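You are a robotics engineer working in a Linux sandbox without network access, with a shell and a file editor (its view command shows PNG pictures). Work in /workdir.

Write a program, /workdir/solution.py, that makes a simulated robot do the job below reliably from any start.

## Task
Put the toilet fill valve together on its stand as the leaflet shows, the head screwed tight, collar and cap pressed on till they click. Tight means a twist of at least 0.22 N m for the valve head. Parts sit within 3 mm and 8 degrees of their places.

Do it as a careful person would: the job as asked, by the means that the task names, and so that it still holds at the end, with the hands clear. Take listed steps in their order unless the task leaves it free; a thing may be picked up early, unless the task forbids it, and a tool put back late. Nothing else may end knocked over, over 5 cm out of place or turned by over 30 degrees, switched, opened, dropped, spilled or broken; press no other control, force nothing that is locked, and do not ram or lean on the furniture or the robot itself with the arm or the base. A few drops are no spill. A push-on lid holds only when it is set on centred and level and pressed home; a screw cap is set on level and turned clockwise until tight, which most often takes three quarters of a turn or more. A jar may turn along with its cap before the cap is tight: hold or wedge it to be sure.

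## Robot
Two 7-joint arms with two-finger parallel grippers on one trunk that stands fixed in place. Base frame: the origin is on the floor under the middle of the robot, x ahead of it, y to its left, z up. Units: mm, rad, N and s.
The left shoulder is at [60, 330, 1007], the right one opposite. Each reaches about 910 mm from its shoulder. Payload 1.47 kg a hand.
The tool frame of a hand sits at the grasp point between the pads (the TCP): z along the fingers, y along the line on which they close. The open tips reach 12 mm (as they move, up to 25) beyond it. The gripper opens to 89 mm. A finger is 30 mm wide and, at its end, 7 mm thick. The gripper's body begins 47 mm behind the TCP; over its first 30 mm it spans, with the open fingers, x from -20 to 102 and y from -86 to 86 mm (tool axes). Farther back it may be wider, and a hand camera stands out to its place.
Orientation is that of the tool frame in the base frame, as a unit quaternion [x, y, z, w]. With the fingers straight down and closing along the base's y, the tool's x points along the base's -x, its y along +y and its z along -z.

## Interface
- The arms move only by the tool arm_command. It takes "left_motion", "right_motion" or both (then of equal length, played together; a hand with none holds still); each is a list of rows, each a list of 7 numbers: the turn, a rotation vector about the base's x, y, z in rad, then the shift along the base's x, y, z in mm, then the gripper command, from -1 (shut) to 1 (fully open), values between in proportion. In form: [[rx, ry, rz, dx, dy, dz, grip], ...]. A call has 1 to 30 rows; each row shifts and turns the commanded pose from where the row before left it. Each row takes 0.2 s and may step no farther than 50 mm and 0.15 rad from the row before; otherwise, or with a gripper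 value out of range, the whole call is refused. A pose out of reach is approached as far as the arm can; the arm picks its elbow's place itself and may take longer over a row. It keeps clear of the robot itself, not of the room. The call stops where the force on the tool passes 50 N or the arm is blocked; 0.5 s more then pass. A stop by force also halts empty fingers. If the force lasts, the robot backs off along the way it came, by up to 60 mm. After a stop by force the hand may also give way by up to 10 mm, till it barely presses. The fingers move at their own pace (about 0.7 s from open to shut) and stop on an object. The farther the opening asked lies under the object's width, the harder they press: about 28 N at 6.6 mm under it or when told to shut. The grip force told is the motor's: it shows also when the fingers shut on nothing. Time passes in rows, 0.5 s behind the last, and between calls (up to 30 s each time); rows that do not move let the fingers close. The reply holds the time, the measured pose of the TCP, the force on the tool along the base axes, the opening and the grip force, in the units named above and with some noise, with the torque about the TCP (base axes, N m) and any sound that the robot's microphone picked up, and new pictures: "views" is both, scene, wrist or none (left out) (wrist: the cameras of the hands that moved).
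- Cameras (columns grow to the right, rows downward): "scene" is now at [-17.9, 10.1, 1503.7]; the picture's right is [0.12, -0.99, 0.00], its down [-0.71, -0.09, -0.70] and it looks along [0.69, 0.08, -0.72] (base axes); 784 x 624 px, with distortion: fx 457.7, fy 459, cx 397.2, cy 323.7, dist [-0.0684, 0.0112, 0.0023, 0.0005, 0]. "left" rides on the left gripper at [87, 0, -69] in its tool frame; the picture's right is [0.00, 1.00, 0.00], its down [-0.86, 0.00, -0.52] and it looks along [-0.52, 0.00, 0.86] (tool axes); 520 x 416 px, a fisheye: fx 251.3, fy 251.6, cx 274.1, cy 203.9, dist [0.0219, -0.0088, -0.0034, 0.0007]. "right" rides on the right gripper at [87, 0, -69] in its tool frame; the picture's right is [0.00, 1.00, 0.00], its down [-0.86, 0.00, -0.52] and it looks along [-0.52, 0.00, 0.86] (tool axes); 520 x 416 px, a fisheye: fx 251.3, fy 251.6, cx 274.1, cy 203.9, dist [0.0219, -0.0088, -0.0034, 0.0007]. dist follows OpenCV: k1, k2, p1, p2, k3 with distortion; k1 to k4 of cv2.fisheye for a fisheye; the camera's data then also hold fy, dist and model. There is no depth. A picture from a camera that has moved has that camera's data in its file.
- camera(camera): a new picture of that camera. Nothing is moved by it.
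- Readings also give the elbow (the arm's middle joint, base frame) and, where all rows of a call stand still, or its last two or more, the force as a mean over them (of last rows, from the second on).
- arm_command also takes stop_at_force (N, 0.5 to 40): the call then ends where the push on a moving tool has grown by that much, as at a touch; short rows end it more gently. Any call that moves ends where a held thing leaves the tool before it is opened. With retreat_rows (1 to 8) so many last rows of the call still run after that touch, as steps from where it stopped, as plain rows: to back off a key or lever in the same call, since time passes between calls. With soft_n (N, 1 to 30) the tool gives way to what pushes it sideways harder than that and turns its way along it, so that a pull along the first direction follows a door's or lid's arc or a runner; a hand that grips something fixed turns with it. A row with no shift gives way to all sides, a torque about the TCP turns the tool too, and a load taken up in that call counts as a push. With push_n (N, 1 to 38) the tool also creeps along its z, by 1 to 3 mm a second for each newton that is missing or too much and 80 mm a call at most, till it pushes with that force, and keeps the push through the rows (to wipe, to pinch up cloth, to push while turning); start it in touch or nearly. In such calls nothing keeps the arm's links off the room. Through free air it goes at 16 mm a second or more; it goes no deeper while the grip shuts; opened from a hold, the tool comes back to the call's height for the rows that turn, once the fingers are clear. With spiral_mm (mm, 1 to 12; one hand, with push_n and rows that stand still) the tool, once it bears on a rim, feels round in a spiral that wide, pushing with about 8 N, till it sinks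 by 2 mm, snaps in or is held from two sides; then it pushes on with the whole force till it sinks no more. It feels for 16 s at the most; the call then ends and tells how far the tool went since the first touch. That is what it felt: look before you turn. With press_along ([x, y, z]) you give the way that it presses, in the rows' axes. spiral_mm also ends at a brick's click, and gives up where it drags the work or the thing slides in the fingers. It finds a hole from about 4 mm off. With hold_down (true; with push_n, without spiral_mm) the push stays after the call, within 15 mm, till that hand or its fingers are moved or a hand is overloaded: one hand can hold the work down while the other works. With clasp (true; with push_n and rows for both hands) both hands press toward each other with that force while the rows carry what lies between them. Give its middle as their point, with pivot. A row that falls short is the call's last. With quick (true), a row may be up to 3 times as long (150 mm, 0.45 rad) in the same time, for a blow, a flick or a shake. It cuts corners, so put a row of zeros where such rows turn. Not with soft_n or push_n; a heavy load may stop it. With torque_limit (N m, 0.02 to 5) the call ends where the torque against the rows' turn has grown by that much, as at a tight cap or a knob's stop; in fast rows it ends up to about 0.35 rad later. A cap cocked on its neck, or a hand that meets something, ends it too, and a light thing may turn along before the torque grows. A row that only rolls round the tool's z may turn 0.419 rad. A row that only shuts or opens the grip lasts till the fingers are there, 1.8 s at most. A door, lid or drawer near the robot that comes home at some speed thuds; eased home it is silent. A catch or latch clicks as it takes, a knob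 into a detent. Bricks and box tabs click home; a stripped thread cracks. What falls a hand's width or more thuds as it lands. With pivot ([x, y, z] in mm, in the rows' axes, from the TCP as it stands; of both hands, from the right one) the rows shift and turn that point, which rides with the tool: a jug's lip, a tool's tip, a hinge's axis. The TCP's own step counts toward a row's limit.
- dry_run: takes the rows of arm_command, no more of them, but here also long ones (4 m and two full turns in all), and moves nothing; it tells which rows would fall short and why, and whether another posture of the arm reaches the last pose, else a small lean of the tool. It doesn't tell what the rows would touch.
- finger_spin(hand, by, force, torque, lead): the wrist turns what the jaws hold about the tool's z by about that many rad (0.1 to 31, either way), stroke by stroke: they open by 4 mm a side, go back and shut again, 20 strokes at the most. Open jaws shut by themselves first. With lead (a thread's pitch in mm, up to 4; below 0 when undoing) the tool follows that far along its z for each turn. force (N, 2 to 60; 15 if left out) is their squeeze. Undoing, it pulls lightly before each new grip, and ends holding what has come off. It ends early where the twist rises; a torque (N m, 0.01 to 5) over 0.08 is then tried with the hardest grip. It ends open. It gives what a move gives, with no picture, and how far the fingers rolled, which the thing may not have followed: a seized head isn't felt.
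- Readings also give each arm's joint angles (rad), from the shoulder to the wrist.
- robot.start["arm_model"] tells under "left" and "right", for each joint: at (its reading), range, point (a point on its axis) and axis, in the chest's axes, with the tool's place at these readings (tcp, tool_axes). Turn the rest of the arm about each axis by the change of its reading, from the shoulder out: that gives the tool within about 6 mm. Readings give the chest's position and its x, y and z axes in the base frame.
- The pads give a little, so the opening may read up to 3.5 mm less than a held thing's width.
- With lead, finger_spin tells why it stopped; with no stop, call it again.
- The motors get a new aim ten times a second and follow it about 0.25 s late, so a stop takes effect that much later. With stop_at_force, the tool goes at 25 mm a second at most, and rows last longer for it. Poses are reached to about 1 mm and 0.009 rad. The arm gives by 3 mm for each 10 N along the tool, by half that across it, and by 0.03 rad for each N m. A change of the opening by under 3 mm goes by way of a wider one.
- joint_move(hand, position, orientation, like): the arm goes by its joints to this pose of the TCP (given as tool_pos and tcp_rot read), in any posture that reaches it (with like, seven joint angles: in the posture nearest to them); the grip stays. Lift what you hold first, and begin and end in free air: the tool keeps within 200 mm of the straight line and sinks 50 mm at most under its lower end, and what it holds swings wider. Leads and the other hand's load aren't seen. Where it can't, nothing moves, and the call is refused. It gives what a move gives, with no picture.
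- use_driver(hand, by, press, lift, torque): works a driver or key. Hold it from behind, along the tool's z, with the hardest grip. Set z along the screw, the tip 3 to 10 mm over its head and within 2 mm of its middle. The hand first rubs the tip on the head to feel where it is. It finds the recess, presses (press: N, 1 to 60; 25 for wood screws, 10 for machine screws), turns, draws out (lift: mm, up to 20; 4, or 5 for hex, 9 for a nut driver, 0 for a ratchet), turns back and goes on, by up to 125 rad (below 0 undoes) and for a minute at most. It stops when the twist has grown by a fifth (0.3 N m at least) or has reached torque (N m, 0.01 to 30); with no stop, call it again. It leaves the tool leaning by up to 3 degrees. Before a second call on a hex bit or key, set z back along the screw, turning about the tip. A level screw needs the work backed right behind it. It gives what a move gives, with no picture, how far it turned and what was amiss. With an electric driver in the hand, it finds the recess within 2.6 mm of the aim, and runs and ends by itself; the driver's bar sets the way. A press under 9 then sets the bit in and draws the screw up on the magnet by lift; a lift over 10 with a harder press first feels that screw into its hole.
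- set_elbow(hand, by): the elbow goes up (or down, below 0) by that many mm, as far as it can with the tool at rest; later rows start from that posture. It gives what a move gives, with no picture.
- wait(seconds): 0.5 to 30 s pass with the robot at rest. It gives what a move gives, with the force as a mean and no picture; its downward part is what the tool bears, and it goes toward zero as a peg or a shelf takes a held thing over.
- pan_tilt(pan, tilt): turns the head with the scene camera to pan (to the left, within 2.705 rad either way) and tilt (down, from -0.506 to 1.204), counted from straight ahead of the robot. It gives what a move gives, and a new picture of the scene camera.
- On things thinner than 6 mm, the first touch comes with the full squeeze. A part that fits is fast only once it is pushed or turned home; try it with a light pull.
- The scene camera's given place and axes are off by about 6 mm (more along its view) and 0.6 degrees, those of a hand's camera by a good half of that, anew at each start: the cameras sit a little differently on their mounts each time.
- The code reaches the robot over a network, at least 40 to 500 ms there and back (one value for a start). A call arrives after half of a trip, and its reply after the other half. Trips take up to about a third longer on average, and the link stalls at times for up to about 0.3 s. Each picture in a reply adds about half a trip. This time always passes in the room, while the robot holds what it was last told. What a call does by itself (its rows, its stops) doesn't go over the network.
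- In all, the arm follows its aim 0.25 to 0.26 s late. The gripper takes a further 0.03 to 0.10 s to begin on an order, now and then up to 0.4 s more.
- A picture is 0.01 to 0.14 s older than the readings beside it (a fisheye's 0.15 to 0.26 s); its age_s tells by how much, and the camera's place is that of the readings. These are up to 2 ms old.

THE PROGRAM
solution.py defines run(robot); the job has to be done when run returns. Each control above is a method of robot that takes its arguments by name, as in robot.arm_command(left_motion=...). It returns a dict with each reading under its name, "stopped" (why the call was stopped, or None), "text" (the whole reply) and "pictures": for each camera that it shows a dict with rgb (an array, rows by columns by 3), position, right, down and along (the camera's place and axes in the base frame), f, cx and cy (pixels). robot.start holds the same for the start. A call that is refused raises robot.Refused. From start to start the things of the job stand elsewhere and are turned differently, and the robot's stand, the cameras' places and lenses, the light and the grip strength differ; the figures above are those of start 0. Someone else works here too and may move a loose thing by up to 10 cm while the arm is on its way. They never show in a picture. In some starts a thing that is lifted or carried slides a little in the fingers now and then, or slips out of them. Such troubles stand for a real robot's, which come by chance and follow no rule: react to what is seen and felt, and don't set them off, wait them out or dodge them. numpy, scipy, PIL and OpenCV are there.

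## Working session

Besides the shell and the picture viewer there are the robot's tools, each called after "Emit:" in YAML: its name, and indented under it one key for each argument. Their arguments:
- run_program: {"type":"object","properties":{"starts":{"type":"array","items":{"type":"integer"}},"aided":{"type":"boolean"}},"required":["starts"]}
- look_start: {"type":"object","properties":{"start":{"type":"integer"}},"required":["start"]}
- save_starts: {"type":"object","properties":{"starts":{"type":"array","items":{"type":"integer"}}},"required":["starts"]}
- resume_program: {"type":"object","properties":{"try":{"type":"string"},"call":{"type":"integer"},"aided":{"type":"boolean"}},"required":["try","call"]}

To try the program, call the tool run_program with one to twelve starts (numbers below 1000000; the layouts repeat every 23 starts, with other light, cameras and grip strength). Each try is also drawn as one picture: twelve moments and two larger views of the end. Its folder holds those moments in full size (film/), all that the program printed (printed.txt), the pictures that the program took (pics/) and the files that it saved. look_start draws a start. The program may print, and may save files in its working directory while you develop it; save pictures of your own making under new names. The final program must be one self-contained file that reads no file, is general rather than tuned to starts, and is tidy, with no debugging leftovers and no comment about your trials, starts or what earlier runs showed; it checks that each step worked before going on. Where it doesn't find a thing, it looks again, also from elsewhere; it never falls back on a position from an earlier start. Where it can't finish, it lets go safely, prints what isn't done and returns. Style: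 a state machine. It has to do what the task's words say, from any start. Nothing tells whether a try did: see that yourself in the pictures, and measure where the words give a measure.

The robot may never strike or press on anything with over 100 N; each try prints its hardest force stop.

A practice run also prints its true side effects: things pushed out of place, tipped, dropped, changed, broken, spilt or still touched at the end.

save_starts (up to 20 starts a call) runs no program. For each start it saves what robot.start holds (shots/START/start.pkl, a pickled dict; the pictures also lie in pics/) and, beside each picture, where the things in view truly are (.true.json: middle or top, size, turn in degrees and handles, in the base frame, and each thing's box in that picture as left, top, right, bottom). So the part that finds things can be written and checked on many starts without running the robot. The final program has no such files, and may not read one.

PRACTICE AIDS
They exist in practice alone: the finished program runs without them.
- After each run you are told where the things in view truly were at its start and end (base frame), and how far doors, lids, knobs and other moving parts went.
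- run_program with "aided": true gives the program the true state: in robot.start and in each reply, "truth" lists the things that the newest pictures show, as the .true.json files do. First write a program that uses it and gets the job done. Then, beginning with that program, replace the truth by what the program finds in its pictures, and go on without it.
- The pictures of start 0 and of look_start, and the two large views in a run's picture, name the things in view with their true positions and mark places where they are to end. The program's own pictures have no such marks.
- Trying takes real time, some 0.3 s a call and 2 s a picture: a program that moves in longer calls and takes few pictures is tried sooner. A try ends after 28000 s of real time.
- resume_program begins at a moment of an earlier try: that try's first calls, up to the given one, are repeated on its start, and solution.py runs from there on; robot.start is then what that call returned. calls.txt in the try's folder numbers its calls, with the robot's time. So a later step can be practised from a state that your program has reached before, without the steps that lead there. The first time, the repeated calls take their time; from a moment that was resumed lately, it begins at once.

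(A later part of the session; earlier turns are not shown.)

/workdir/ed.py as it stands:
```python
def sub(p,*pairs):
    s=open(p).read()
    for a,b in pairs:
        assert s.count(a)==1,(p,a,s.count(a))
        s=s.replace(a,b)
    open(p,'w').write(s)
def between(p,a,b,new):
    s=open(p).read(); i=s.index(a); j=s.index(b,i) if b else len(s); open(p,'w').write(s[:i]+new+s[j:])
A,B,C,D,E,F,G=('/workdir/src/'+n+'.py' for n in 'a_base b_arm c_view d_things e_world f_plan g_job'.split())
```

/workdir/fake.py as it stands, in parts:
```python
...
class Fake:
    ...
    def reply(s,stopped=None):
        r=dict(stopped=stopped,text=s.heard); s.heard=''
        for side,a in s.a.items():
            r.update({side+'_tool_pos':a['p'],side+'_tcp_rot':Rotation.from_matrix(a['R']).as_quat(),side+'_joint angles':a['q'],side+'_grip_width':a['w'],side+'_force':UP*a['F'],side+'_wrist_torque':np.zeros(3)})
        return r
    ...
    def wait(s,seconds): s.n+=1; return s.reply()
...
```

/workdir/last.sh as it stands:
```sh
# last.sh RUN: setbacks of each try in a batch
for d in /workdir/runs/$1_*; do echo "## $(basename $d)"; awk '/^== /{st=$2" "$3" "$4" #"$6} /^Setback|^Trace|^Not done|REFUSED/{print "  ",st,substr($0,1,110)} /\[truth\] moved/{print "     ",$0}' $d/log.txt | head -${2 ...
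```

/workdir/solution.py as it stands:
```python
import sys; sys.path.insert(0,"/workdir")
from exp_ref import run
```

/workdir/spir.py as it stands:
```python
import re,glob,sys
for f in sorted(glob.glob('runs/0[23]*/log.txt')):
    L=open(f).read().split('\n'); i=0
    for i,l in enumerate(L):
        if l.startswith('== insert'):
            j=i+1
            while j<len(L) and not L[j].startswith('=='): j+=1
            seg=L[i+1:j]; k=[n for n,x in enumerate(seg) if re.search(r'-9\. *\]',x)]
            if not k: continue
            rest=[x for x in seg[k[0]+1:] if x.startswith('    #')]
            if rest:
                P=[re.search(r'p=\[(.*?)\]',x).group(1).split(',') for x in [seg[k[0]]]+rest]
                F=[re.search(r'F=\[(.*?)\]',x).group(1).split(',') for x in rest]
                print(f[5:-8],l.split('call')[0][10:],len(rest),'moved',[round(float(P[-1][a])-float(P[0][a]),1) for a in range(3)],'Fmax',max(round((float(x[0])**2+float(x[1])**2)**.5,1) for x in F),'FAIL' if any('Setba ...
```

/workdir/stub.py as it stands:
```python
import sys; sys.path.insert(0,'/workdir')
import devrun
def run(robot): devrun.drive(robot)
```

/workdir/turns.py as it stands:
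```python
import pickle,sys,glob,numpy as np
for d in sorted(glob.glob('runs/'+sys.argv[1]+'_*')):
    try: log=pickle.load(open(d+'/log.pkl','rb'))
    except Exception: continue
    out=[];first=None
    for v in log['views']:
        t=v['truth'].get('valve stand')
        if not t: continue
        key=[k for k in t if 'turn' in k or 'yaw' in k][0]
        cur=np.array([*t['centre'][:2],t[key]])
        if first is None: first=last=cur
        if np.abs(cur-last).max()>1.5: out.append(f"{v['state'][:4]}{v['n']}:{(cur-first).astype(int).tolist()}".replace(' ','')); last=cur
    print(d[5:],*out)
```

```bash
cd /workdir; for s in 57 80 55 65 5 9; do echo "=== $s"; grep -v 'locate\|observe' runs/039_start$s/log.txt | sed 's/ F=\[[^]]*\] Tz=[^ ]*//; s/d=\[0 0 0\] r=0.00//' | cut -c1-260; done
```

```text
=== 57
    #1 3 l s  p=[423.8, 186.2, 1021.8] w=88.7  
    #2 7 l j  p=[479.0, 307.1, 1256.9] w=88.7  [0.061, -0.548, -0.002, 1.953, -0.009, 1.134, 0.005]
    #3 8 r s  p=[572.8, -315.7, 1025.0] w=88.8  
    #4 12 r j  p=[479.7, -342.8, 1257.6] w=88.8  [-0.024, -0.545, -0.003, 1.948, -0.003, 1.138, 0.009]
=== 80
    #1 3 l s  p=[452.8, 216.0, 1051.7] w=89.0  
    #2 7 l j  p=[479.2, 303.8, 1257.6] w=89.0  [0.082, -0.546, -0.014, 1.95, -0.01, 1.136, 0.009]
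    #3 8 r s  p=[586.0, -292.2, 1009.5] w=89.1  
    #4 12 r j  p=[479.8, -341.8, 1257.3] w=89.1  [-0.028, -0.545, -0.002, 1.948, 0.003, 1.138, -0.002]
=== 55
    #1 3 l s  p=[413.9, 206.7, 1079.0] w=88.7  
    #2 7 l j  p=[473.6, 257.9, 1257.0] w=88.7  [0.171, -0.543, 0.0, 1.946, 0.003, 1.141, -0.003]
    #3 8 r s  p=[436.8, -152.8, 1065.1] w=88.8  
    #4 12 r j  p=[467.4, -230.0, 1202.3] w=88.8  [0.264, -0.415, -0.017, 1.885, -0.007, 1.319, 0.005]
#### case /workdir/runs/037_start55 set_down 417 left [ 517.82 -261.33  859.08] [ 551.11 -169.16  859.08] [ 0.87  1.01  0.02  1.61  0.01 -0.58 -0.02] [[ 0.94  0.77  0.    1.35 -0.73  0.92 -1.51]]
    #5 13 l a d=[0. 0. 0.] r=0.00 p=[473.6, 258.0, 1256.9] w=40.4  
    #6 16 l j  p=[518.5, -261.2, 859.1] w=40.4  [0.934, 0.848, -0.002, 1.765, 0.077, -0.569, -0.044]
## from [ 0.93  0.85 -0.    1.76  0.08 -0.57 -0.04]
    #7 18 l j  p=[551.3, -168.8, 859.3] w=40.4  [0.932, 0.775, 0.007, 1.349, -0.731, 0.927, -1.51]
## result None
    #8 21 l j  p=[472.3, 253.9, 1256.6] w=40.4  [0.18, -0.545, 0.002, 1.948, 0.003, 1.143, -0.002]
=== 65
    #1 3 l s  p=[459.0, -60.1, 977.6] w=88.5  
    #2 6 l j  p=[381.4, 59.7, 1151.8] w=88.5  [0.646, -0.157, 0.049, 1.679, 0.003, 1.621, -0.002]
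    #3 7 r s  p=[330.0, -470.9, 1005.7] w=88.8  
    #4 11 r j  p=[355.5, -628.5, 1256.4] w=88.8  [-0.791, -0.546, 0.0, 1.951, -0.002, 1.136, 0.0]
#### case /workdir/runs/037_start65 finish 434 right [ 490.65 -425.54  975.35] [ 362.34 -621.65 1256.8 ] [-0.24 -0.24  0.02  2.98 -0.01 -0.7   0.01] [[-0.77 -0.55  0.    1.95 -0.    1.14  0.  ]]
    #5 12 r a d=[0. 0. 0.] r=0.00 p=[355.4, -628.6, 1256.5] w=40.6  
    #6 15 r j  p=[490.4, -425.1, 1007.3] w=40.6  [-0.223, -0.394, 0.005, 2.964, 0.0, -0.529, 0.0]
    #7 17 r a d=[  0.    0.  -32.2] r=0.00 p=[491.0, -425.8, 975.6] w=40.6 6  
## from [-0.22 -0.24  0.    2.98 -0.   -0.69  0.  ]
    #8 20 r j  p=[362.1, -621.4, 1256.9] w=40.6  [-0.764, -0.548, 0.0, 1.955, -0.007, 1.133, 0.009]
## result None
    #9 21 r j  p=[361.9, -621.5, 1257.1] w=40.6  [-0.763, -0.548, -0.002, 1.953, -0.007, 1.134, 0.007]
=== 5
    #1 2 l s  p=[447.2, 119.6, 1030.6] w=89.1  
    #2 6 l j  p=[478.9, 307.4, 1257.9] w=89.1  [0.079, -0.546, -0.014, 1.95, -0.016, 1.136, 0.01]
    #3 7 r s  p=[425.7, -271.8, 1030.2] w=88.9  
    #4 11 r j  p=[468.3, -233.0, 1257.5] w=88.9  [0.204, -0.548, 0.019, 1.951, 0.014, 1.134, -0.014]
#### case /workdir/runs/035_start5 set_down 99 right [610.4 -79.6 889. ] [ 674.85 -133.27  889.  ] [ 0.3   0.41  0.08  2.06  1.76  0.4  -2.2 ] [[ 0.06  0.53  0.    1.92 -1.35 -0.39  0.98]]
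    #5 13 r a d=[0. 0. 0.] r=0.00 p=[468.4, -233.1, 1257.2] w=40.0  
    #6 16 r j  p=[610.4, -79.5, 978.4] w=40.0  [0.351, 0.129, 0.016, 2.096, 1.237, 0.447, -1.614]
    #7 20 r a d=[  0.   0. -90.] r=0.00 p=[610.5, -80.1, 888.6] w=40.0 6  
## from [ 0.32  0.3   0.06  2.09  1.58  0.4  -2.  ]
    #8 24 r j  p=[674.8, -133.2, 889.3] w=40.0  [0.026, 0.522, 0.04, 1.93, -1.342, -0.37, 0.955]
## result None
    #9 25 r a d=[ 0.  0. 30.] r=0.00 p=[674.1, -133.2, 919.1] w=40.0  
    #10 28 r j  p=[477.6, -291.1, 1257.2] w=40.0  [0.094, -0.552, -0.002, 1.957, 0.002, 1.131, 0.0]
#### case /workdir/runs/035_start5 set_down 501 left [647.6   80.26 919.  ] [578.69 194.75 919.  ] [0.33 0.65 0.01 1.61 0.38 0.79 1.76] [[ 0.26  0.26  0.    2.65 -0.   -0.86  0.  ]]
    #11 30 l a d=[0. 0. 0.] r=0.00 p=[479.2, 307.3, 1257.5] w=40.0  
    #12 33 l j  p=[647.7, 79.9, 978.8] w=40.0  [0.288, 0.478, 0.033, 1.415, 0.286, 1.134, 1.899]
    #13 36 l a d=[  0.   0. -60.] r=0.00 p=[647.5, 80.6, 918.5] w=40.0 6  
## from [0.29 0.52 0.04 1.53 0.31 0.99 1.85]
    #14 39 l j  p=[578.7, 195.4, 919.1] w=40.0  [0.276, 0.255, -0.026, 2.646, -0.01, -0.86, 0.012]
## result None
   REFUSED joint_move it found no way there; nothing moved
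    #16 41 l j  p=[627.2, 245.5, 1075.7] w=40.0  [0.225, -0.147, -0.079, 2.299, -0.038, 0.138, 0.035]
    #17 43 l j  p=[479.3, 310.9, 1257.6] w=40.0  [0.054, -0.55, -0.005, 1.957, -0.005, 1.129, 0.002]
#### case /workdir/runs/035_start5 set_down 556 left [579.28 195.26 889.  ] [582.17 178.67 889.  ] [ 0.24  0.66  0.02  2.53  0.01 -1.15 -0.01] [[ 0.39  0.18  0.    2.18 -0.93  0.6  -1.48]]
    #18 44 l a d=[0. 0. 0.] r=0.00 p=[479.3, 310.7, 1257.4] w=40.0  
    #19 47 l j  p=[579.3, 195.3, 888.7] w=40.0  [0.215, 0.377, 0.044, 2.621, 0.012, -0.96, -0.021]
## from [ 0.21  0.38  0.04  2.62  0.01 -0.96 -0.02]
    #20 50 l j  p=[582.5, 178.5, 889.4] w=40.0  [0.396, 0.178, 0.0, 2.183, -0.934, 0.597, -1.471]
## result None
    #21 53 l j  p=[479.4, 310.7, 1257.1] w=40.0  [0.051, -0.546, -0.003, 1.95, 0.002, 1.138, -0.002]
=== 9
    #1 2 l s  p=[432.4, 164.7, 1075.0] w=88.8  
    #2 6 l j  p=[475.5, 266.1, 1257.1] w=88.8  [0.148, -0.543, 0.003, 1.946, 0.0, 1.14, 0.0]
    #3 7 r s  p=[417.5, -199.3, 1083.7] w=89.0  
    #4 11 r j  p=[465.4, -220.2, 1202.4] w=89.0  [0.223, -0.414, 0.03, 1.883, 0.016, 1.318, -0.017]
#### case /workdir/runs/035_start9 set_down 106 left [ 665.65  179.12 1009.12] [ 615.16  179.61 1009.12] [ 0.32  0.6   0.    1.65 -0.39  0.83 -1.66] [[ 0.26  0.05  0.    2.51  0.   -0.52 -0.  ]]
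    #5 12 l a d=[0. 0. 0.] r=0.00 p=[475.3, 265.9, 1257.0] w=39.7  
    #6 15 l j  p=[665.5, 178.2, 1009.0] w=39.7  [0.309, 0.436, 0.047, 1.388, -0.323, 1.237, -1.799]
## from [ 0.31  0.44  0.05  1.39 -0.32  1.24 -1.8 ]
    #7 18 l j  p=[614.8, 179.6, 1009.2] w=39.7  [0.101, 0.054, 0.168, 2.508, 0.007, -0.522, -0.01]
## result None
    #8 21 l j  p=[472.9, 253.1, 1257.3] w=39.7  [0.166, -0.545, 0.01, 1.948, 0.012, 1.138, -0.01]
#### case /workdir/runs/035_start9 set_down 928 right [ 762.61 -173.95  822.17] [711.62 -73.19 822.17] [ 0.4   1.11 -0.02  0.84 -0.62  1.25 -1.37] [[ 0.57  0.85  0.    1.4  -1.09  0.94  1.97]]
    #9 22 r a d=[0. 0. 0.] r=0.00 p=[465.4, -220.1, 1202.2] w=40.4  
    #10 25 r j  p=[762.0, -174.0, 919.1] w=40.4  [0.412, 1.045, -0.019, 0.696, -0.588, 1.424, -1.48]
    #11 29 r a d=[  0.    0.  -96.9] r=0.00 p=[762.5, -174.8, 822.9] w=40.4 6  
## from [ 0.4   1.1  -0.03  0.85 -0.61  1.24 -1.37]
    #12 34 r j  p=[711.5, -73.5, 822.0] w=40.4  [0.599, 0.846, -0.04, 1.405, -1.066, 0.922, 1.969]
## result None
    #13 36 r a d=[ 0.   0.  96.9] r=0.00 p=[709.9, -72.2, 918.5] w=40.4  
    #14 39 r j  p=[469.8, -239.1, 1256.6] w=40.4  [0.216, -0.55, 0.0, 1.958, 0.003, 1.129, -0.007]
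```

```bash
cd /workdir; export OMP_NUM_THREADS=1; cat fake.py | cut -c1-220
```

```text
"""kinematic stand-in with truth for perception: finds dead ends of planner and state machine"""
from dev import *
import valve,io,contextlib,collections
class Refused(Exception): pass
class Fake:
    Refused=Refused
    def __init__(s,layout,seed,moves,drops):
        s.rng=np.random.default_rng(seed); st=pickle.load(open(f'shots/{layout}/start.pkl','rb')); s.start=st
        T=layouts.layout(layout); s.T=T
        s.foot={k:at_height(T['valve stand' if k is STAND else k.name]['centre'],740) for k in THINGS}
        s.pose={k:(0,0) for k in THINGS}; s.rot45=layout in(14,19); s.on={}; s.held=None; s.turned=0; s.heard=''; s.moves=moves; s.drops=drops; s.notes=[]; s.n=0
        s.a={}
        for side in('left','right'):
            c=Chain(st,side); q=np.array(st[side+'_joint angles']); p,R,_,_=c.forward(q[None])
            s.a[side]=dict(c=c,q=q,aim=p[0],R=R[0],p=p[0],w=88.6,F=0)
        s.start={**st,**s.reply(),'pictures':{'scene':'scene'}}; s.worst=(99,''); s.elbow=1e9
    def room(s,p): return p@turn(UP*-np.pi/4) if s.rot45 else p
    def reply(s,stopped=None):
        r=dict(stopped=stopped,text=s.heard); s.heard=''
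        for side,a in s.a.items():
            r.update({side+'_tool_pos':a['p'],side+'_tcp_rot':Rotation.from_matrix(a['R']).as_quat(),side+'_joint angles':a['q'],side+'_grip_width':a['w'],side+'_force':UP*a['F'],side+'_wrist_torque':np.zeros(3)})
        return r
    def free_place(s,k,near,dist):
        for _ in range(200):
            p=near+heading(s.rng.uniform(0,7))*s.rng.uniform(dist/2,dist); r=s.room(p)
            if 525+k.shape.radius<r[0]<850 and -400<r[1]<380 and not(r[0]>790-k.shape.radius and abs(r[1]-s.room(np.array(s.T.get('leaflet',{'centre':[0,900,0]})['centre']))[1])<200) and all(apart(p,f)>k.shape.radius+o.s
    def place(s,k): return s.foot[STAND]+UP*s.on[k] if k in s.on else s.foot[k]
    def check(s,side,qs,what):
        a=s.a[side]; tcp,tool,j,_=a['c'].forward(qs); s.elbow=min(s.elbow,s.room(j[:,3])[:,1].min())
        pts=(hand_points(a['w'])@tool.transpose(0,2,1)+tcp[:,None]).reshape(-1,3)
        if pts[:,2].min()<739: s.notes.append(f'TABLE {what} {s.state}')
        for k in THINGS:
            if s.held and s.held[0] is k: continue
            f=s.place(k)
            if s.pose[k][0]:
                b=k.resting(f,*s.pose[k]); n=k.shape.holds((pts-b.foot)@b.rot).sum()
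                if n>2: s.notes.append(f'HIT fallen {k.name} {what} {s.state}')
                continue
            for r,lo,hi in ([(58,0,20),(12,0,165)] if k is STAND else [(6,0,17)] if k is SEAL else [(k.shape.radius,0,k.shape.height)]):
                g=np.maximum(apart(pts,f)-r,np.maximum(pts[:,2]-f[2]-hi,f[2]+lo-pts[:,2])).min()
                if g<-2.5 and g<s.worst[0]: s.worst=(round(g,1),f'{what} {k.name} in {s.state}')
    def joint_move(s,hand,position,orientation,like):
        a=s.a[hand]; s.n+=1; R=Rotation.from_quat(orientation).as_matrix(); q=np.array(like)
        p,t,_,_=a['c'].forward(q[None])
        if np.linalg.norm(p[0]-position)>3: raise Refused('unreachable')
        s.check(hand,np.linspace(a['q'],q,12),'swing'); a.update(q=q,aim=np.array(position),p=np.array(position),R=R)
        if s.held and s.held[1]==hand:
            s.foot[s.held[0]]=a['p']+R@s.held[2].foot
            if s.rng.random()<s.drops:
                k=s.held[0]; p=s.free_place(k,s.foot[k],70)
                if p is not None: s.foot[k]=p; s.held=None; a['w']=0; s.pose[k]=([0,np.pi,k.lying if k is not WASHER else np.pi][s.rng.integers(3)],s.rng.uniform(0,6.28)); s.notes.append(f'drop {k.name.split()[-1]} {s.po
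        if s.rng.random()<s.moves:
            ks=[k for k in PARTS if k not in s.on and not(s.held and s.held[0] is k)]; k=STAND if s.rng.random()<0.5 or not ks else ks[0]
            p=s.free_place(k,s.foot[k],100)
            if p is not None and min(apart(p,x['p']) if x['p'][2]<990 else 999 for x in s.a.values())>(150 if k is STAND else 0): s.foot[k]=p; s.notes.append('move '+k.name.split()[-1])
        return s.reply()
    def wait(s,seconds): s.n+=1; return s.reply()
    def camera(s,camera): s.n+=1; return dict(pictures={camera:camera})
    def arm_command(s,stop_at_force=None,torque_limit=None,**kw):
        (name,rows),=kw.items(); side=name.split('_')[0]; a=s.a[side]; s.n+=1; stopped=None; poses=[]
        for row in np.array(rows):
            a['aim']=a['aim']+row[3:6]; a['R']=turn(row[:3])@a['R']; a['p']=a['aim'].copy(); a['F']=0
            if s.held and s.held[1]==side:
                k=s.held[0]; b=Body(k.shape,a['p']+a['R']@s.held[2].foot,a['R']@s.held[2].rot); f=at_height(b.foot,b.lowest()); over=apart(f,s.foot[STAND])<6
                floor=740+(s.on.get(k,k.rest) if over else 0)
                if f[2]<floor:
                    a['F']=(floor-f[2])*1.1; a['p'][2]+=floor-f[2]
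                    if over and k.fixing=='click' and a['F']>12 and s.on.get(k)!=k.seat: s.heard='heard: snap'; s.on[k]=k.seat
                    if stop_at_force and a['F']>stop_at_force: stopped='force'
                s.foot[k]=a['p']+a['R']@s.held[2].foot
                if k is HEAD and k in s.on:
                    s.turned=min(19,s.turned-row[2]); s.on[k]=158-6*s.turned/19
                    if torque_limit and s.turned>=19: stopped='torque'
            poses.append((a['p'],a['R']))
            if stopped: a['aim']=a['p'].copy(); a['F']=0; break
        poses=poses[::-3][::-1]; q,easy=a['c'].inverse(*zip(*poses)); p=a['c'].forward(q)[0]
        if np.linalg.norm(p[-1]-a['p'])>3: s.notes.append('SHORT '+s.state); stopped='short'; a['aim']=p[-1].copy(); a['p']=p[-1].copy()
        s.check(side,q,'slide'); a['q']=q[-1]; w=(rows[-1][6]+1)*44.5
        if s.held and s.held[1]==side:
            k=s.held[0]
            if w>a['w']:
                b=Body(k.shape,a['p']+a['R']@s.held[2].foot,a['R']@s.held[2].rot); lean=np.arccos(np.clip(b.rot[2,2],-1,1))
                s.held=None; a['w']=w; a['F']=0; tip={WASHER:1.3,COLLAR:1.18,CUP:.83,FILTER:.33,HEAD:.88,SEAL:1.2,CAP:.95}[k]
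                if s.pose[k][0]: s.notes.append(f'tumble {k.name.split()[-1]} {s.pose[k][0]:.1f}->{lean:.1f} fall {b.lowest()-740:.0f}')
                s.pose[k]=(0,0) if lean<tip else (k.lying,bearing((0,0),b.rot[:,2])) if lean<k.lying+0.35 and k is not WASHER else (np.pi,0); s.foot[k]=b.world(UP*k.waist*(lean>0.05))
                if apart(s.foot[k],s.foot[STAND])<6: s.on.setdefault(k,k.rest)
                else: s.foot[k][2]=740
        else:
            a['w']=w
            for k in PARTS[::-1]:
                b=k.resting(s.place(k),*s.pose[k]); wd=2*k.shape.radius-1 if s.pose[k][0] else k.width
                g=(b.world(UP*(k.waist if s.pose[k][0] else k.low+4))-a['p'])@a['R']
                if w<1 and abs(g[0])<16 and abs(g[1])<8 and -12<g[2]<finger_tip(wd)+1: s.held=(k,side,b.within(a['p'],a['R'])); a['w']=wd; break
        return s.reply(stopped)
R=None
class FView:
    def __init__(s,pic,mount=None,arm=None): s.arm=arm
    def sees(s,p):
        if s.arm is None: return True
        d=(p-s.arm.place)@s.arm.rot-[87,0,-69]; c=unit(d)@[-0.52,0,0.86]; down=unit(d)@[-0.86,0,-0.52]
        return c>np.cos(0.85) and down<0.6 and np.linalg.norm(d)<520
valve.View=FView
def observe(w,view,kinds,held=(),rough=False):
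    out=[]
    for k in kinds:
        there=k not in R.on and not(R.held and R.held[0] is k)
        if there and view.sees(R.foot[k]): w.note(k,R.foot[k].copy()); g=w.best(k); g.lean,g.yaw=R.pose[k]; out.append(k)
        elif w.where(k) is not None and view.sees(w.where(k)): w.note(k,None)
    return out
World.observe=observe
World.height_on_stand=lambda w,v,k,lo,hi: float(np.clip(R.on[k],lo,hi)) if k in R.on and lo-2<R.on[k]<hi+2 and apart(w.where(STAND),R.foot[STAND])<6 else None
valve.locate=lambda v,b,o,reach:(R.foot[STAND].copy(),0.9) if apart(b[0].foot,R.foot[STAND])<reach else (b[0].foot,0.1)
valve.fit_held=lambda v,b,*a:(b,0.9)
valve.calibrate=lambda v,f,b,t:(np.zeros(6),R.foot[STAND].copy(),0.2)
def trial(args,verbose=False):
    global R
    R=Fake(*args); job=Job(R); st=job.begin; out=io.StringIO(); n=0
    with contextlib.redirect_stdout(sys.stdout if verbose else out):
        while st:
            R.state=st.__name__; n+=1
            if verbose: print(R.state,job.todo[0].name if job.todo else '',job.arm.side,job.arm.aim,job.world.where(STAND),R.notes[-1:])
            st=job.step(st)
    c=collections.Counter(l[9:60] for l in out.getvalue().split('\n') if l.startswith('Set'))
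    return f"{args[:2]} {'ok  ' if not job.todo else 'FAIL '+job.todo[0].name} steps={n} calls={R.n} elbow={R.elbow:.0f} {R.worst if R.worst[0]<0 else ''} {R.notes or ''} {dict(c) or ''}",job
def one(a): return trial(a)[0]
if __name__=='__main__':
    import multiprocessing as mp
    seed,moves,drops=int(sys.argv[1]),float(sys.argv[2]),float(sys.argv[3])
    if len(sys.argv)>4: print(trial((int(sys.argv[4]),seed*100+int(sys.argv[4]),moves,drops),True)[0])
    else:
        with mp.Pool(2) as p:
            for r in p.imap(one,[(l,seed*100+l,moves,drops) for l in range(23)]): print(r,flush=True)
```

```bash
cd /workdir; export OMP_NUM_THREADS=1; python3 - <<'E'
from ed import *
sub('fake.py',("    def wait(s,seconds):","    def set_elbow(s,hand,by): s.n+=1; return s.reply()\n    def wait(s,seconds):"))
E
python3 fake.py 1 0 0 3 | tail -3 | cut -c1-250; cp stub.py solution.py
```

```text
finish  right [607.57 -76.46 977.78] [708. -30. 740.] []
The fill valve is put together.
(3, 103) ok   steps=78 calls=433 elbow=-420   
```

Emit:
run_program:
  starts: [57,55,61,65,69,70,71,72,74,76,77,79]
  aided: true

```text
start 57: the program ran to its end; ended at 749 s after 433 calls; force stops 0; side effects: none; picture: runs/040_start57/film.png
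truly, at the start (base frame, mm): valve stand middle [671.0, -56.0, 822.0], turned -91.0 degrees; cone washer middle [656.0, 290.0, 747.0], turned 123.0 degrees; float cup middle [679.0, 80.0, 765.0], turned 131.0 degrees; inlet filter middle [635.0, -194.0, 755.0], turned 24.0 degrees; valve seal middle [771.0, -107.0, 749.0], turned 142.0 degrees; lock collar middle [612.0, 192.0, 748.0], turned -93.0 degrees; valve head middle [556.0, -7.0, 757.0], turned -171.0 degrees; valve cap middle [734.0, -349.0, 754.0], turned 104.0 degrees; filter holder middle [608.0, -213.0, 748.0], turned -72.0 degrees
truly, at the end (base frame, mm): valve stand middle [672.0, -55.0, 822.0], turned -91.0 degrees; cone washer middle [672.0, -54.0, 767.0], turned 69.0 degrees; float cup middle [672.0, -55.0, 816.0], turned 120.0 degrees; valve head middle [672.0, -55.0, 909.0], turned 172.0 degrees; valve cap middle [672.0, -55.0, 930.0], turned 130.0 degrees
{'The fill valve is put together.': 1}

start 55: the program ran to its end; ended at 796 s after 474 calls; force stops 0; side effects: none; picture: runs/040_start55/film.png
truly, at the start (base frame, mm): valve stand middle [713.0, 64.0, 822.0], turned -180.0 degrees; cone washer middle [603.0, 94.0, 747.0], turned 19.0 degrees; float cup middle [654.0, 186.0, 765.0], turned -108.0 degrees; inlet filter middle [546.0, -171.0, 755.0], turned -117.0 degrees; valve seal middle [719.0, -169.0, 749.0], turned -162.0 degrees; lock collar middle [573.0, 234.0, 748.0], turned -146.0 degrees; valve head middle [730.0, -58.0, 757.0], turned 28.0 degrees; valve cap middle [632.0, -186.0, 754.0], turned -63.0 degrees; filter holder middle [595.0, -65.0, 748.0], turned -90.0 degrees
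truly, at the end (base frame, mm): valve stand middle [708.0, 66.0, 822.0], turned -179.0 degrees; cone washer middle [709.0, 67.0, 767.0], turned 15.0 degrees; float cup middle [709.0, 66.0, 816.0], turned -117.0 degrees; lock collar middle [708.0, 66.0, 783.0], turned -162.0 degrees; valve head middle [708.0, 66.0, 909.0], turned 23.0 degrees; valve cap middle [708.0, 66.0, 930.0], turned -42.0 degrees
{'Setback: the valve head does not go on.': 1, 'The fill valve is put together.': 1}

start 61: the program ran to its end; ended at 686 s after 428 calls; force stops 0; side effects: none; picture: runs/040_start61/film.png
truly, at the start (base frame, mm): valve stand middle [654.0, 73.0, 822.0], turned -12.0 degrees; cone washer middle [701.0, 333.0, 747.0], turned 178.0 degrees; float cup middle [657.0, 204.0, 765.0], turned 98.0 degrees; inlet filter middle [690.0, -30.0, 755.0], turned -174.0 degrees; valve seal middle [746.0, -49.0, 749.0], turned 55.0 degrees; lock collar middle [579.0, 315.0, 748.0], turned 109.0 degrees; valve head middle [665.0, -131.0, 757.0], turned 104.0 degrees; valve cap middle [699.0, -236.0, 754.0], turned -107.0 degrees; filter holder middle [595.0, -65.0, 748.0], turned -90.0 degrees
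truly, at the end (base frame, mm): valve stand middle [656.0, 72.0, 822.0], turned -14.0 degrees; cone washer middle [656.0, 72.0, 767.0], turned 118.0 degrees; float cup middle [657.0, 72.0, 816.0], turned 84.0 degrees; valve seal middle [656.0, 73.0, 928.0], turned 66.0 degrees; lock collar middle [656.0, 72.0, 783.0], turned 84.0 degrees; valve head middle [656.0, 72.0, 909.0], turned 99.0 degrees; valve cap middle [656.0, 72.0, 930.0], turned -82.0 degrees
{'The fill valve is put together.': 1}

start 65: the program ran to its end; ended at 667 s after 443 calls; force stops 0; side effects: none; picture: runs/040_start65/film.png
truly, at the start (base frame, mm): valve stand middle [571.0, -443.0, 822.0], turned -137.0 degrees; cone washer middle [649.0, -324.0, 747.0], turned 120.0 degrees; float cup middle [743.0, -241.0, 765.0], turned 59.0 degrees; inlet filter middle [292.0, -553.0, 755.0], turned 107.0 degrees; valve seal middle [527.0, -303.0, 749.0], turned 33.0 degrees; lock collar middle [678.0, -146.0, 748.0], turned -99.0 degrees; valve head middle [436.0, -535.0, 757.0], turned -177.0 degrees; valve cap middle [443.0, -665.0, 754.0], turned -125.0 degrees; filter holder middle [410.0, -431.0, 748.0], turned -135.0 degrees
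truly, at the end (base frame, mm): valve stand middle [571.0, -444.0, 822.0], turned -138.0 degrees; cone washer middle [571.0, -444.0, 767.0], turned 134.0 degrees; float cup middle [572.0, -445.0, 816.0], turned 33.0 degrees; inlet filter middle [572.0, -444.0, 899.0], turned 138.0 degrees; lock collar middle [571.0, -444.0, 783.0], turned -128.0 degrees; valve head middle [571.0, -444.0, 909.0], turned 166.0 degrees; valve cap middle [571.0, -444.0, 930.0], turned -97.0 degrees
{'The fill valve is put together.': 1}

start 69: the program ran to its end; ended at 862 s after 450 calls; force stops 0; side effects: none; picture: runs/040_start69/film.png
truly, at the start (base frame, mm): valve stand middle [697.0, 56.0, 822.0], turned -92.0 degrees; cone washer middle [589.0, 47.0, 747.0], turned -15.0 degrees; float cup middle [624.0, 206.0, 765.0], turned -72.0 degrees; inlet filter middle [687.0, -225.0, 755.0], turned 175.0 degrees; valve seal middle [676.0, -101.0, 749.0], turned -119.0 degrees; lock collar middle [668.0, 313.0, 748.0], turned -157.0 degrees; valve head middle [703.0, -171.0, 757.0], turned -6.0 degrees; valve cap middle [830.0, -9.0, 754.0], turned 2.0 degrees; filter holder middle [595.0, -65.0, 748.0], turned -90.0 degrees
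truly, at the end (base frame, mm): valve stand middle [698.0, 57.0, 822.0], turned -93.0 degrees; cone washer middle [698.0, 57.0, 767.0], turned -12.0 degrees; float cup middle [697.0, 57.0, 816.0], turned -84.0 degrees; valve seal middle [698.0, 56.0, 928.0], turned -108.0 degrees; lock collar middle [698.0, 57.0, 783.0], turned 180.0 degrees; valve head middle [698.0, 57.0, 909.0], turned -9.0 degrees; valve cap middle [698.0, 57.0, 930.0], turned 11.0 degrees
{'Setback: the right arm was stopped: stopped in row 9 (right ': 1, 'The fill valve is put together.': 1}

start 70: the program ran to its end; ended at 690 s after 440 calls; force stops 0; side effects: none; picture: runs/040_start70/film.png
truly, at the start (base frame, mm): valve stand middle [724.0, -128.0, 822.0], turned 124.0 degrees; cone washer middle [600.0, 75.0, 747.0], turned 0.0 degrees; float cup middle [709.0, 205.0, 765.0], turned 38.0 degrees; inlet filter middle [596.0, 12.0, 755.0], turned -98.0 degrees; valve seal middle [652.0, -313.0, 749.0], turned -4.0 degrees; lock collar middle [599.0, 214.0, 748.0], turned 60.0 degrees; valve head middle [767.0, -282.0, 757.0], turned -157.0 degrees; valve cap middle [570.0, -273.0, 754.0], turned -115.0 degrees; filter holder middle [595.0, -165.0, 748.0], turned -90.0 degrees
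truly, at the end (base frame, mm): valve stand middle [725.0, -129.0, 822.0], turned 117.0 degrees; cone washer middle [725.0, -129.0, 767.0], turned -17.0 degrees; float cup middle [725.0, -130.0, 816.0], turned 7.0 degrees; inlet filter middle [725.0, -129.0, 899.0], turned -109.0 degrees; valve seal middle [725.0, -129.0, 928.0], turned 11.0 degrees; lock collar middle [725.0, -129.0, 783.0], turned 30.0 degrees; valve head middle [725.0, -129.0, 909.0], turned -170.0 degrees; valve cap middle [725.0, -129.0, 930.0], turned -105.0 degrees
{'The fill valve is put together.': 1}

start 71: the program ran to its end; ended at 643 s after 409 calls; force stops 0; side effects: none; picture: runs/040_start71/film.png
truly, at the start (base frame, mm): valve stand middle [702.0, 113.0, 822.0], turned -1.0 degrees; cone washer middle [706.0, 323.0, 747.0], turned -12.0 degrees; float cup middle [582.0, 18.0, 765.0], turned 82.0 degrees; inlet filter middle [559.0, 99.0, 755.0], turned -14.0 degrees; valve seal middle [701.0, -86.0, 749.0], turned -101.0 degrees; lock collar middle [618.0, 297.0, 748.0], turned -138.0 degrees; valve head middle [616.0, -201.0, 757.0], turned -174.0 degrees; valve cap middle [856.0, -80.0, 754.0], turned 126.0 degrees; filter holder middle [595.0, -65.0, 748.0], turned -90.0 degrees
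truly, at the end (base frame, mm): valve stand middle [701.0, 113.0, 822.0], turned -2.0 degrees; cone washer middle [700.0, 113.0, 767.0], turned -31.0 degrees; float cup middle [700.0, 113.0, 816.0], turned 92.0 degrees; valve seal middle [700.0, 113.0, 928.0], turned -88.0 degrees; valve head middle [701.0, 113.0, 909.0], turned -169.0 degrees; valve cap middle [701.0, 113.0, 930.0], turned 143.0 degrees
{'The fill valve is put together.': 1}

start 72: the program ran to its end; ended at 714 s after 467 calls; force stops 0; side effects: none; picture: runs/040_start72/film.png
truly, at the start (base frame, mm): valve stand middle [708.0, -30.0, 822.0], turned -95.0 degrees; cone washer middle [650.0, 237.0, 747.0], turned -116.0 degrees; float cup middle [656.0, 120.0, 765.0], turned 4.0 degrees; inlet filter middle [726.0, 113.0, 755.0], turned 4.0 degrees; valve seal middle [574.0, -297.0, 749.0], turned -77.0 degrees; lock collar middle [601.0, -47.0, 748.0], turned -86.0 degrees; valve head middle [602.0, -204.0, 757.0], turned -138.0 degrees; valve cap middle [755.0, -189.0, 754.0], turned 174.0 degrees; parts bin middle [768.0, 820.0, 1022.0], turned -90.0 degrees; filter holder middle [595.0, -115.0, 748.0], turned -90.0 degrees; top tool cabinet drawer middle [669.0, 1000.0, 872.0], slid to 0.0 (shut 0.0, open 375.0)
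truly, at the end (base frame, mm): valve stand middle [708.0, -30.0, 822.0], turned -96.0 degrees; cone washer middle [707.0, -29.0, 767.0], turned -137.0 degrees; float cup middle [707.0, -30.0, 816.0], turned -7.0 degrees; valve seal middle [707.0, -30.0, 928.0], turned -56.0 degrees; lock collar middle [708.0, -30.0, 783.0], turned -55.0 degrees; valve head middle [708.0, -30.0, 909.0], turned -143.0 degrees; valve cap middle [708.0, -30.0, 930.0], turned -172.0 degrees
truly, parts that move: top tool cabinet drawer slides from 0 (shut) to 375 (open) mm: 0 at the start, 0 to 0 on the way, 0 at the end
{'The fill valve is put together.': 1}

start 74: the program ran to its end; ended at 658 s after 422 calls; force stops 0; side effects: none; picture: runs/040_start74/film.png
truly, at the start (base frame, mm): valve stand middle [662.0, -14.0, 822.0], turned -175.0 degrees; cone washer middle [633.0, 304.0, 747.0], turned 98.0 degrees; float cup middle [658.0, 145.0, 765.0], turned 167.0 degrees; inlet filter middle [754.0, -69.0, 755.0], turned -120.0 degrees; valve seal middle [698.0, -122.0, 749.0], turned 92.0 degrees; lock collar middle [560.0, -14.0, 748.0], turned -95.0 degrees; valve head middle [697.0, -271.0, 757.0], turned 5.0 degrees; valve cap middle [637.0, -189.0, 754.0], turned -151.0 degrees; filter holder middle [595.0, -115.0, 748.0], turned -90.0 degrees
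truly, at the end (base frame, mm): valve stand middle [661.0, -14.0, 822.0], turned -176.0 degrees; cone washer middle [662.0, -13.0, 767.0], turned 73.0 degrees; float cup middle [661.0, -13.0, 816.0], turned 153.0 degrees; valve head middle [661.0, -14.0, 909.0], turned 8.0 degrees; valve cap middle [661.0, -14.0, 930.0], turned -135.0 degrees
{'The fill valve is put together.': 1}

start 76: the program ran to its end; ended at 806 s after 501 calls; force stops 0; side effects: none; picture: runs/040_start76/film.png
truly, at the start (base frame, mm): valve stand middle [704.0, 74.0, 822.0], turned -84.0 degrees; cone washer middle [597.0, 47.0, 747.0], turned 95.0 degrees; float cup middle [638.0, 212.0, 765.0], turned -87.0 degrees; inlet filter middle [669.0, -170.0, 755.0], turned 89.0 degrees; valve seal middle [552.0, 222.0, 749.0], turned 35.0 degrees; lock collar middle [549.0, 117.0, 748.0], turned -108.0 degrees; valve head middle [719.0, -280.0, 757.0], turned -128.0 degrees; valve cap middle [876.0, -90.0, 754.0], turned -175.0 degrees; filter holder middle [595.0, -65.0, 748.0], turned -90.0 degrees
truly, at the end (base frame, mm): valve stand middle [705.0, 75.0, 822.0], turned -87.0 degrees; cone washer middle [705.0, 74.0, 767.0], turned 77.0 degrees; float cup middle [705.0, 75.0, 816.0], turned -100.0 degrees; valve seal middle [705.0, 75.0, 928.0], turned 24.0 degrees; valve head middle [705.0, 75.0, 909.0], turned -121.0 degrees; valve cap middle [705.0, 75.0, 930.0], turned -162.0 degrees
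{'Setback: the cone washer is not in the fingers as it should ': 1, 'The fill valve is put together.': 1}

start 77: the program ran to its end; ended at 808 s after 469 calls; force stops 0; side effects: none; picture: runs/040_start77/film.png
truly, at the start (base frame, mm): valve stand middle [699.0, 62.0, 822.0], turned -93.0 degrees; cone washer middle [700.0, 191.0, 747.0], turned 49.0 degrees; float cup middle [736.0, -115.0, 765.0], turned 1.0 degrees; inlet filter middle [627.0, 164.0, 755.0], turned -126.0 degrees; valve seal middle [594.0, 26.0, 749.0], turned -32.0 degrees; lock collar middle [698.0, 272.0, 748.0], turned -48.0 degrees; valve head middle [638.0, -208.0, 757.0], turned -94.0 degrees; valve cap middle [840.0, -160.0, 754.0], turned 20.0 degrees; filter holder middle [595.0, -65.0, 748.0], turned -90.0 degrees
truly, at the end (base frame, mm): valve stand middle [683.0, 13.0, 822.0], turned -91.0 degrees; cone washer middle [683.0, 13.0, 767.0], turned 35.0 degrees; float cup middle [684.0, 14.0, 816.0], turned 13.0 degrees; valve seal middle [682.0, 13.0, 928.0], turned -30.0 degrees; lock collar middle [683.0, 13.0, 783.0], turned -70.0 degrees; valve head middle [683.0, 13.0, 909.0], turned -96.0 degrees; valve cap middle [683.0, 13.0, 930.0], turned 37.0 degrees
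{'The fill valve is put together.': 1}

start 79: the program ran to its end; ended at 647 s after 419 calls; force stops 0; side effects: none; picture: runs/040_start79/film.png
truly, at the start (base frame, mm): valve stand middle [576.0, -226.0, 822.0], turned 113.0 degrees; cone washer middle [691.0, 359.0, 747.0], turned 47.0 degrees; float cup middle [645.0, 164.0, 765.0], turned 22.0 degrees; inlet filter middle [715.0, -75.0, 755.0], turned 166.0 degrees; valve seal middle [538.0, -25.0, 749.0], turned 12.0 degrees; lock collar middle [579.0, 47.0, 748.0], turned -151.0 degrees; valve head middle [684.0, 62.0, 757.0], turned -37.0 degrees; valve cap middle [815.0, -102.0, 754.0], turned -117.0 degrees; filter holder middle [595.0, -65.0, 748.0], turned -90.0 degrees
truly, at the end (base frame, mm): valve stand middle [576.0, -226.0, 822.0], turned 114.0 degrees; cone washer middle [575.0, -226.0, 767.0], turned -2.0 degrees; float cup middle [576.0, -227.0, 816.0], turned -9.0 degrees; lock collar middle [576.0, -226.0, 783.0], turned -170.0 degrees; valve head middle [576.0, -226.0, 909.0], turned -79.0 degrees; valve cap middle [576.0, -226.0, 930.0], turned -134.0 degrees
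{'The fill valve is put together.': 1}
```

```bash
cd /workdir; cp -r src src_v6; export OMP_NUM_THREADS=1; python3 turns.py 040; sh last.sh 040 | grep -v 'moved cone washer.*932\|moved lock collar.*93[0-9]\|moved cone washer.*93[0-9]' | cut -c1-190; python3 spir.py | tail -1; sed -i 's/runs\/0\[23\]\*/runs\/04*/' spir.py; python3 spir.py
```

```text
040_start55 set_225:[-5,2,2]
040_start57
040_start61 scre284:[2,-1,-1]
040_start65
040_start69
040_start70 scre255:[1,2,-2] scre330:[1,2,-4] scre346:[2,0,-6]
040_start71
040_start72
040_start74
040_start76 scre330:[1,1,-2]
040_start77 sear21:[-16,-49,2]
040_start79
## 040_start55
   insert [valve head] #199 Setback: the valve head does not go on.
            [truth] moved valve stand [713.0, 64.0, 822.0] -> [708.0, 66.0, 822.0] tilt 0
            [truth] moved cone washer [713.0, 64.0, 767.0] -> [708.0, 67.0, 767.0] tilt 0
            [truth] moved lock collar [713.0, 64.0, 783.0] -> [708.0, 66.0, 783.0] tilt 0
## 040_start57
## 040_start61
## 040_start65
## 040_start69
   offer [cone washer] #74 Setback: the right arm was stopped: stopped in row 9 (right hand): the held thing left the tool; the commanded
## 040_start70
## 040_start71
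## 040_start72
            [truth] moved inlet filter [726.0, 113.0, 755.0] -> [664.0, 59.0, 755.0] tilt 0
## 040_start74
## 040_start76
            [truth] moved cone washer [597.0, 47.0, 747.0] -> [695.0, -37.0, 747.0] tilt 180
   offer [cone washer] #72 Setback: the cone washer is not in the fingers as it should be.
            [truth] moved cone washer [589.0, 50.0, 833.0] -> [582.0, 30.0, 747.0] tilt 0
## 040_start77
            [truth] moved valve stand [699.0, 62.0, 822.0] -> [683.0, 13.0, 822.0] tilt 0
## 040_start79
037_start68 [valve seal]  2 moved [0.4, -0.2, -3.4] Fmax 2.1 
040_start55 [valve head]  15 moved [-2.3, 2.1, 0.2] Fmax 7.6 FAIL
040_start55 [valve head]  2 moved [0.2, -0.6, -3.1] Fmax 3.0 
040_start57 [lock collar]  2 moved [-0.1, -0.7, -3.7] Fmax 2.1 
040_start61 [lock collar]  2 moved [0.7, 0.0, -3.2] Fmax 2.7 
040_start61 [valve head]  2 moved [-0.2, 0.1, -2.8] Fmax 3.4 
040_start65 [cone washer]  2 moved [0.5, 0.6, -4.6] Fmax 2.8 
040_start65 [inlet filter]  3 moved [0.5, 0.2, -4.0] Fmax 6.3 
040_start65 [valve head]  2 moved [-1.3, 0.5, -6.3] Fmax 3.5 
040_start69 [valve head]  2 moved [0.1, 0.1, -6.1] Fmax 3.3 
040_start69 [valve seal]  2 moved [0.1, 0.0, -4.0] Fmax 3.9 
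040_start70 [valve head]  2 moved [1.0, -0.1, -3.9] Fmax 1.5 
040_start72 [cone washer]  3 moved [-0.9, 0.9, -4.9] Fmax 5.4 
040_start74 [inlet filter]  4 moved [-0.8, -0.8, -3.8] Fmax 5.7 
040_start74 [valve seal]  4 moved [-0.6, -2.3, -3.8] Fmax 4.1 
040_start76 [lock collar]  3 moved [-1.0, 1.6, -4.3] Fmax 2.5 
040_start76 [inlet filter]  2 moved [-0.1, 0.6, -4.6] Fmax 1.6 
040_start76 [valve seal]  2 moved [0.5, 0.2, -4.2] Fmax 1.0 
```

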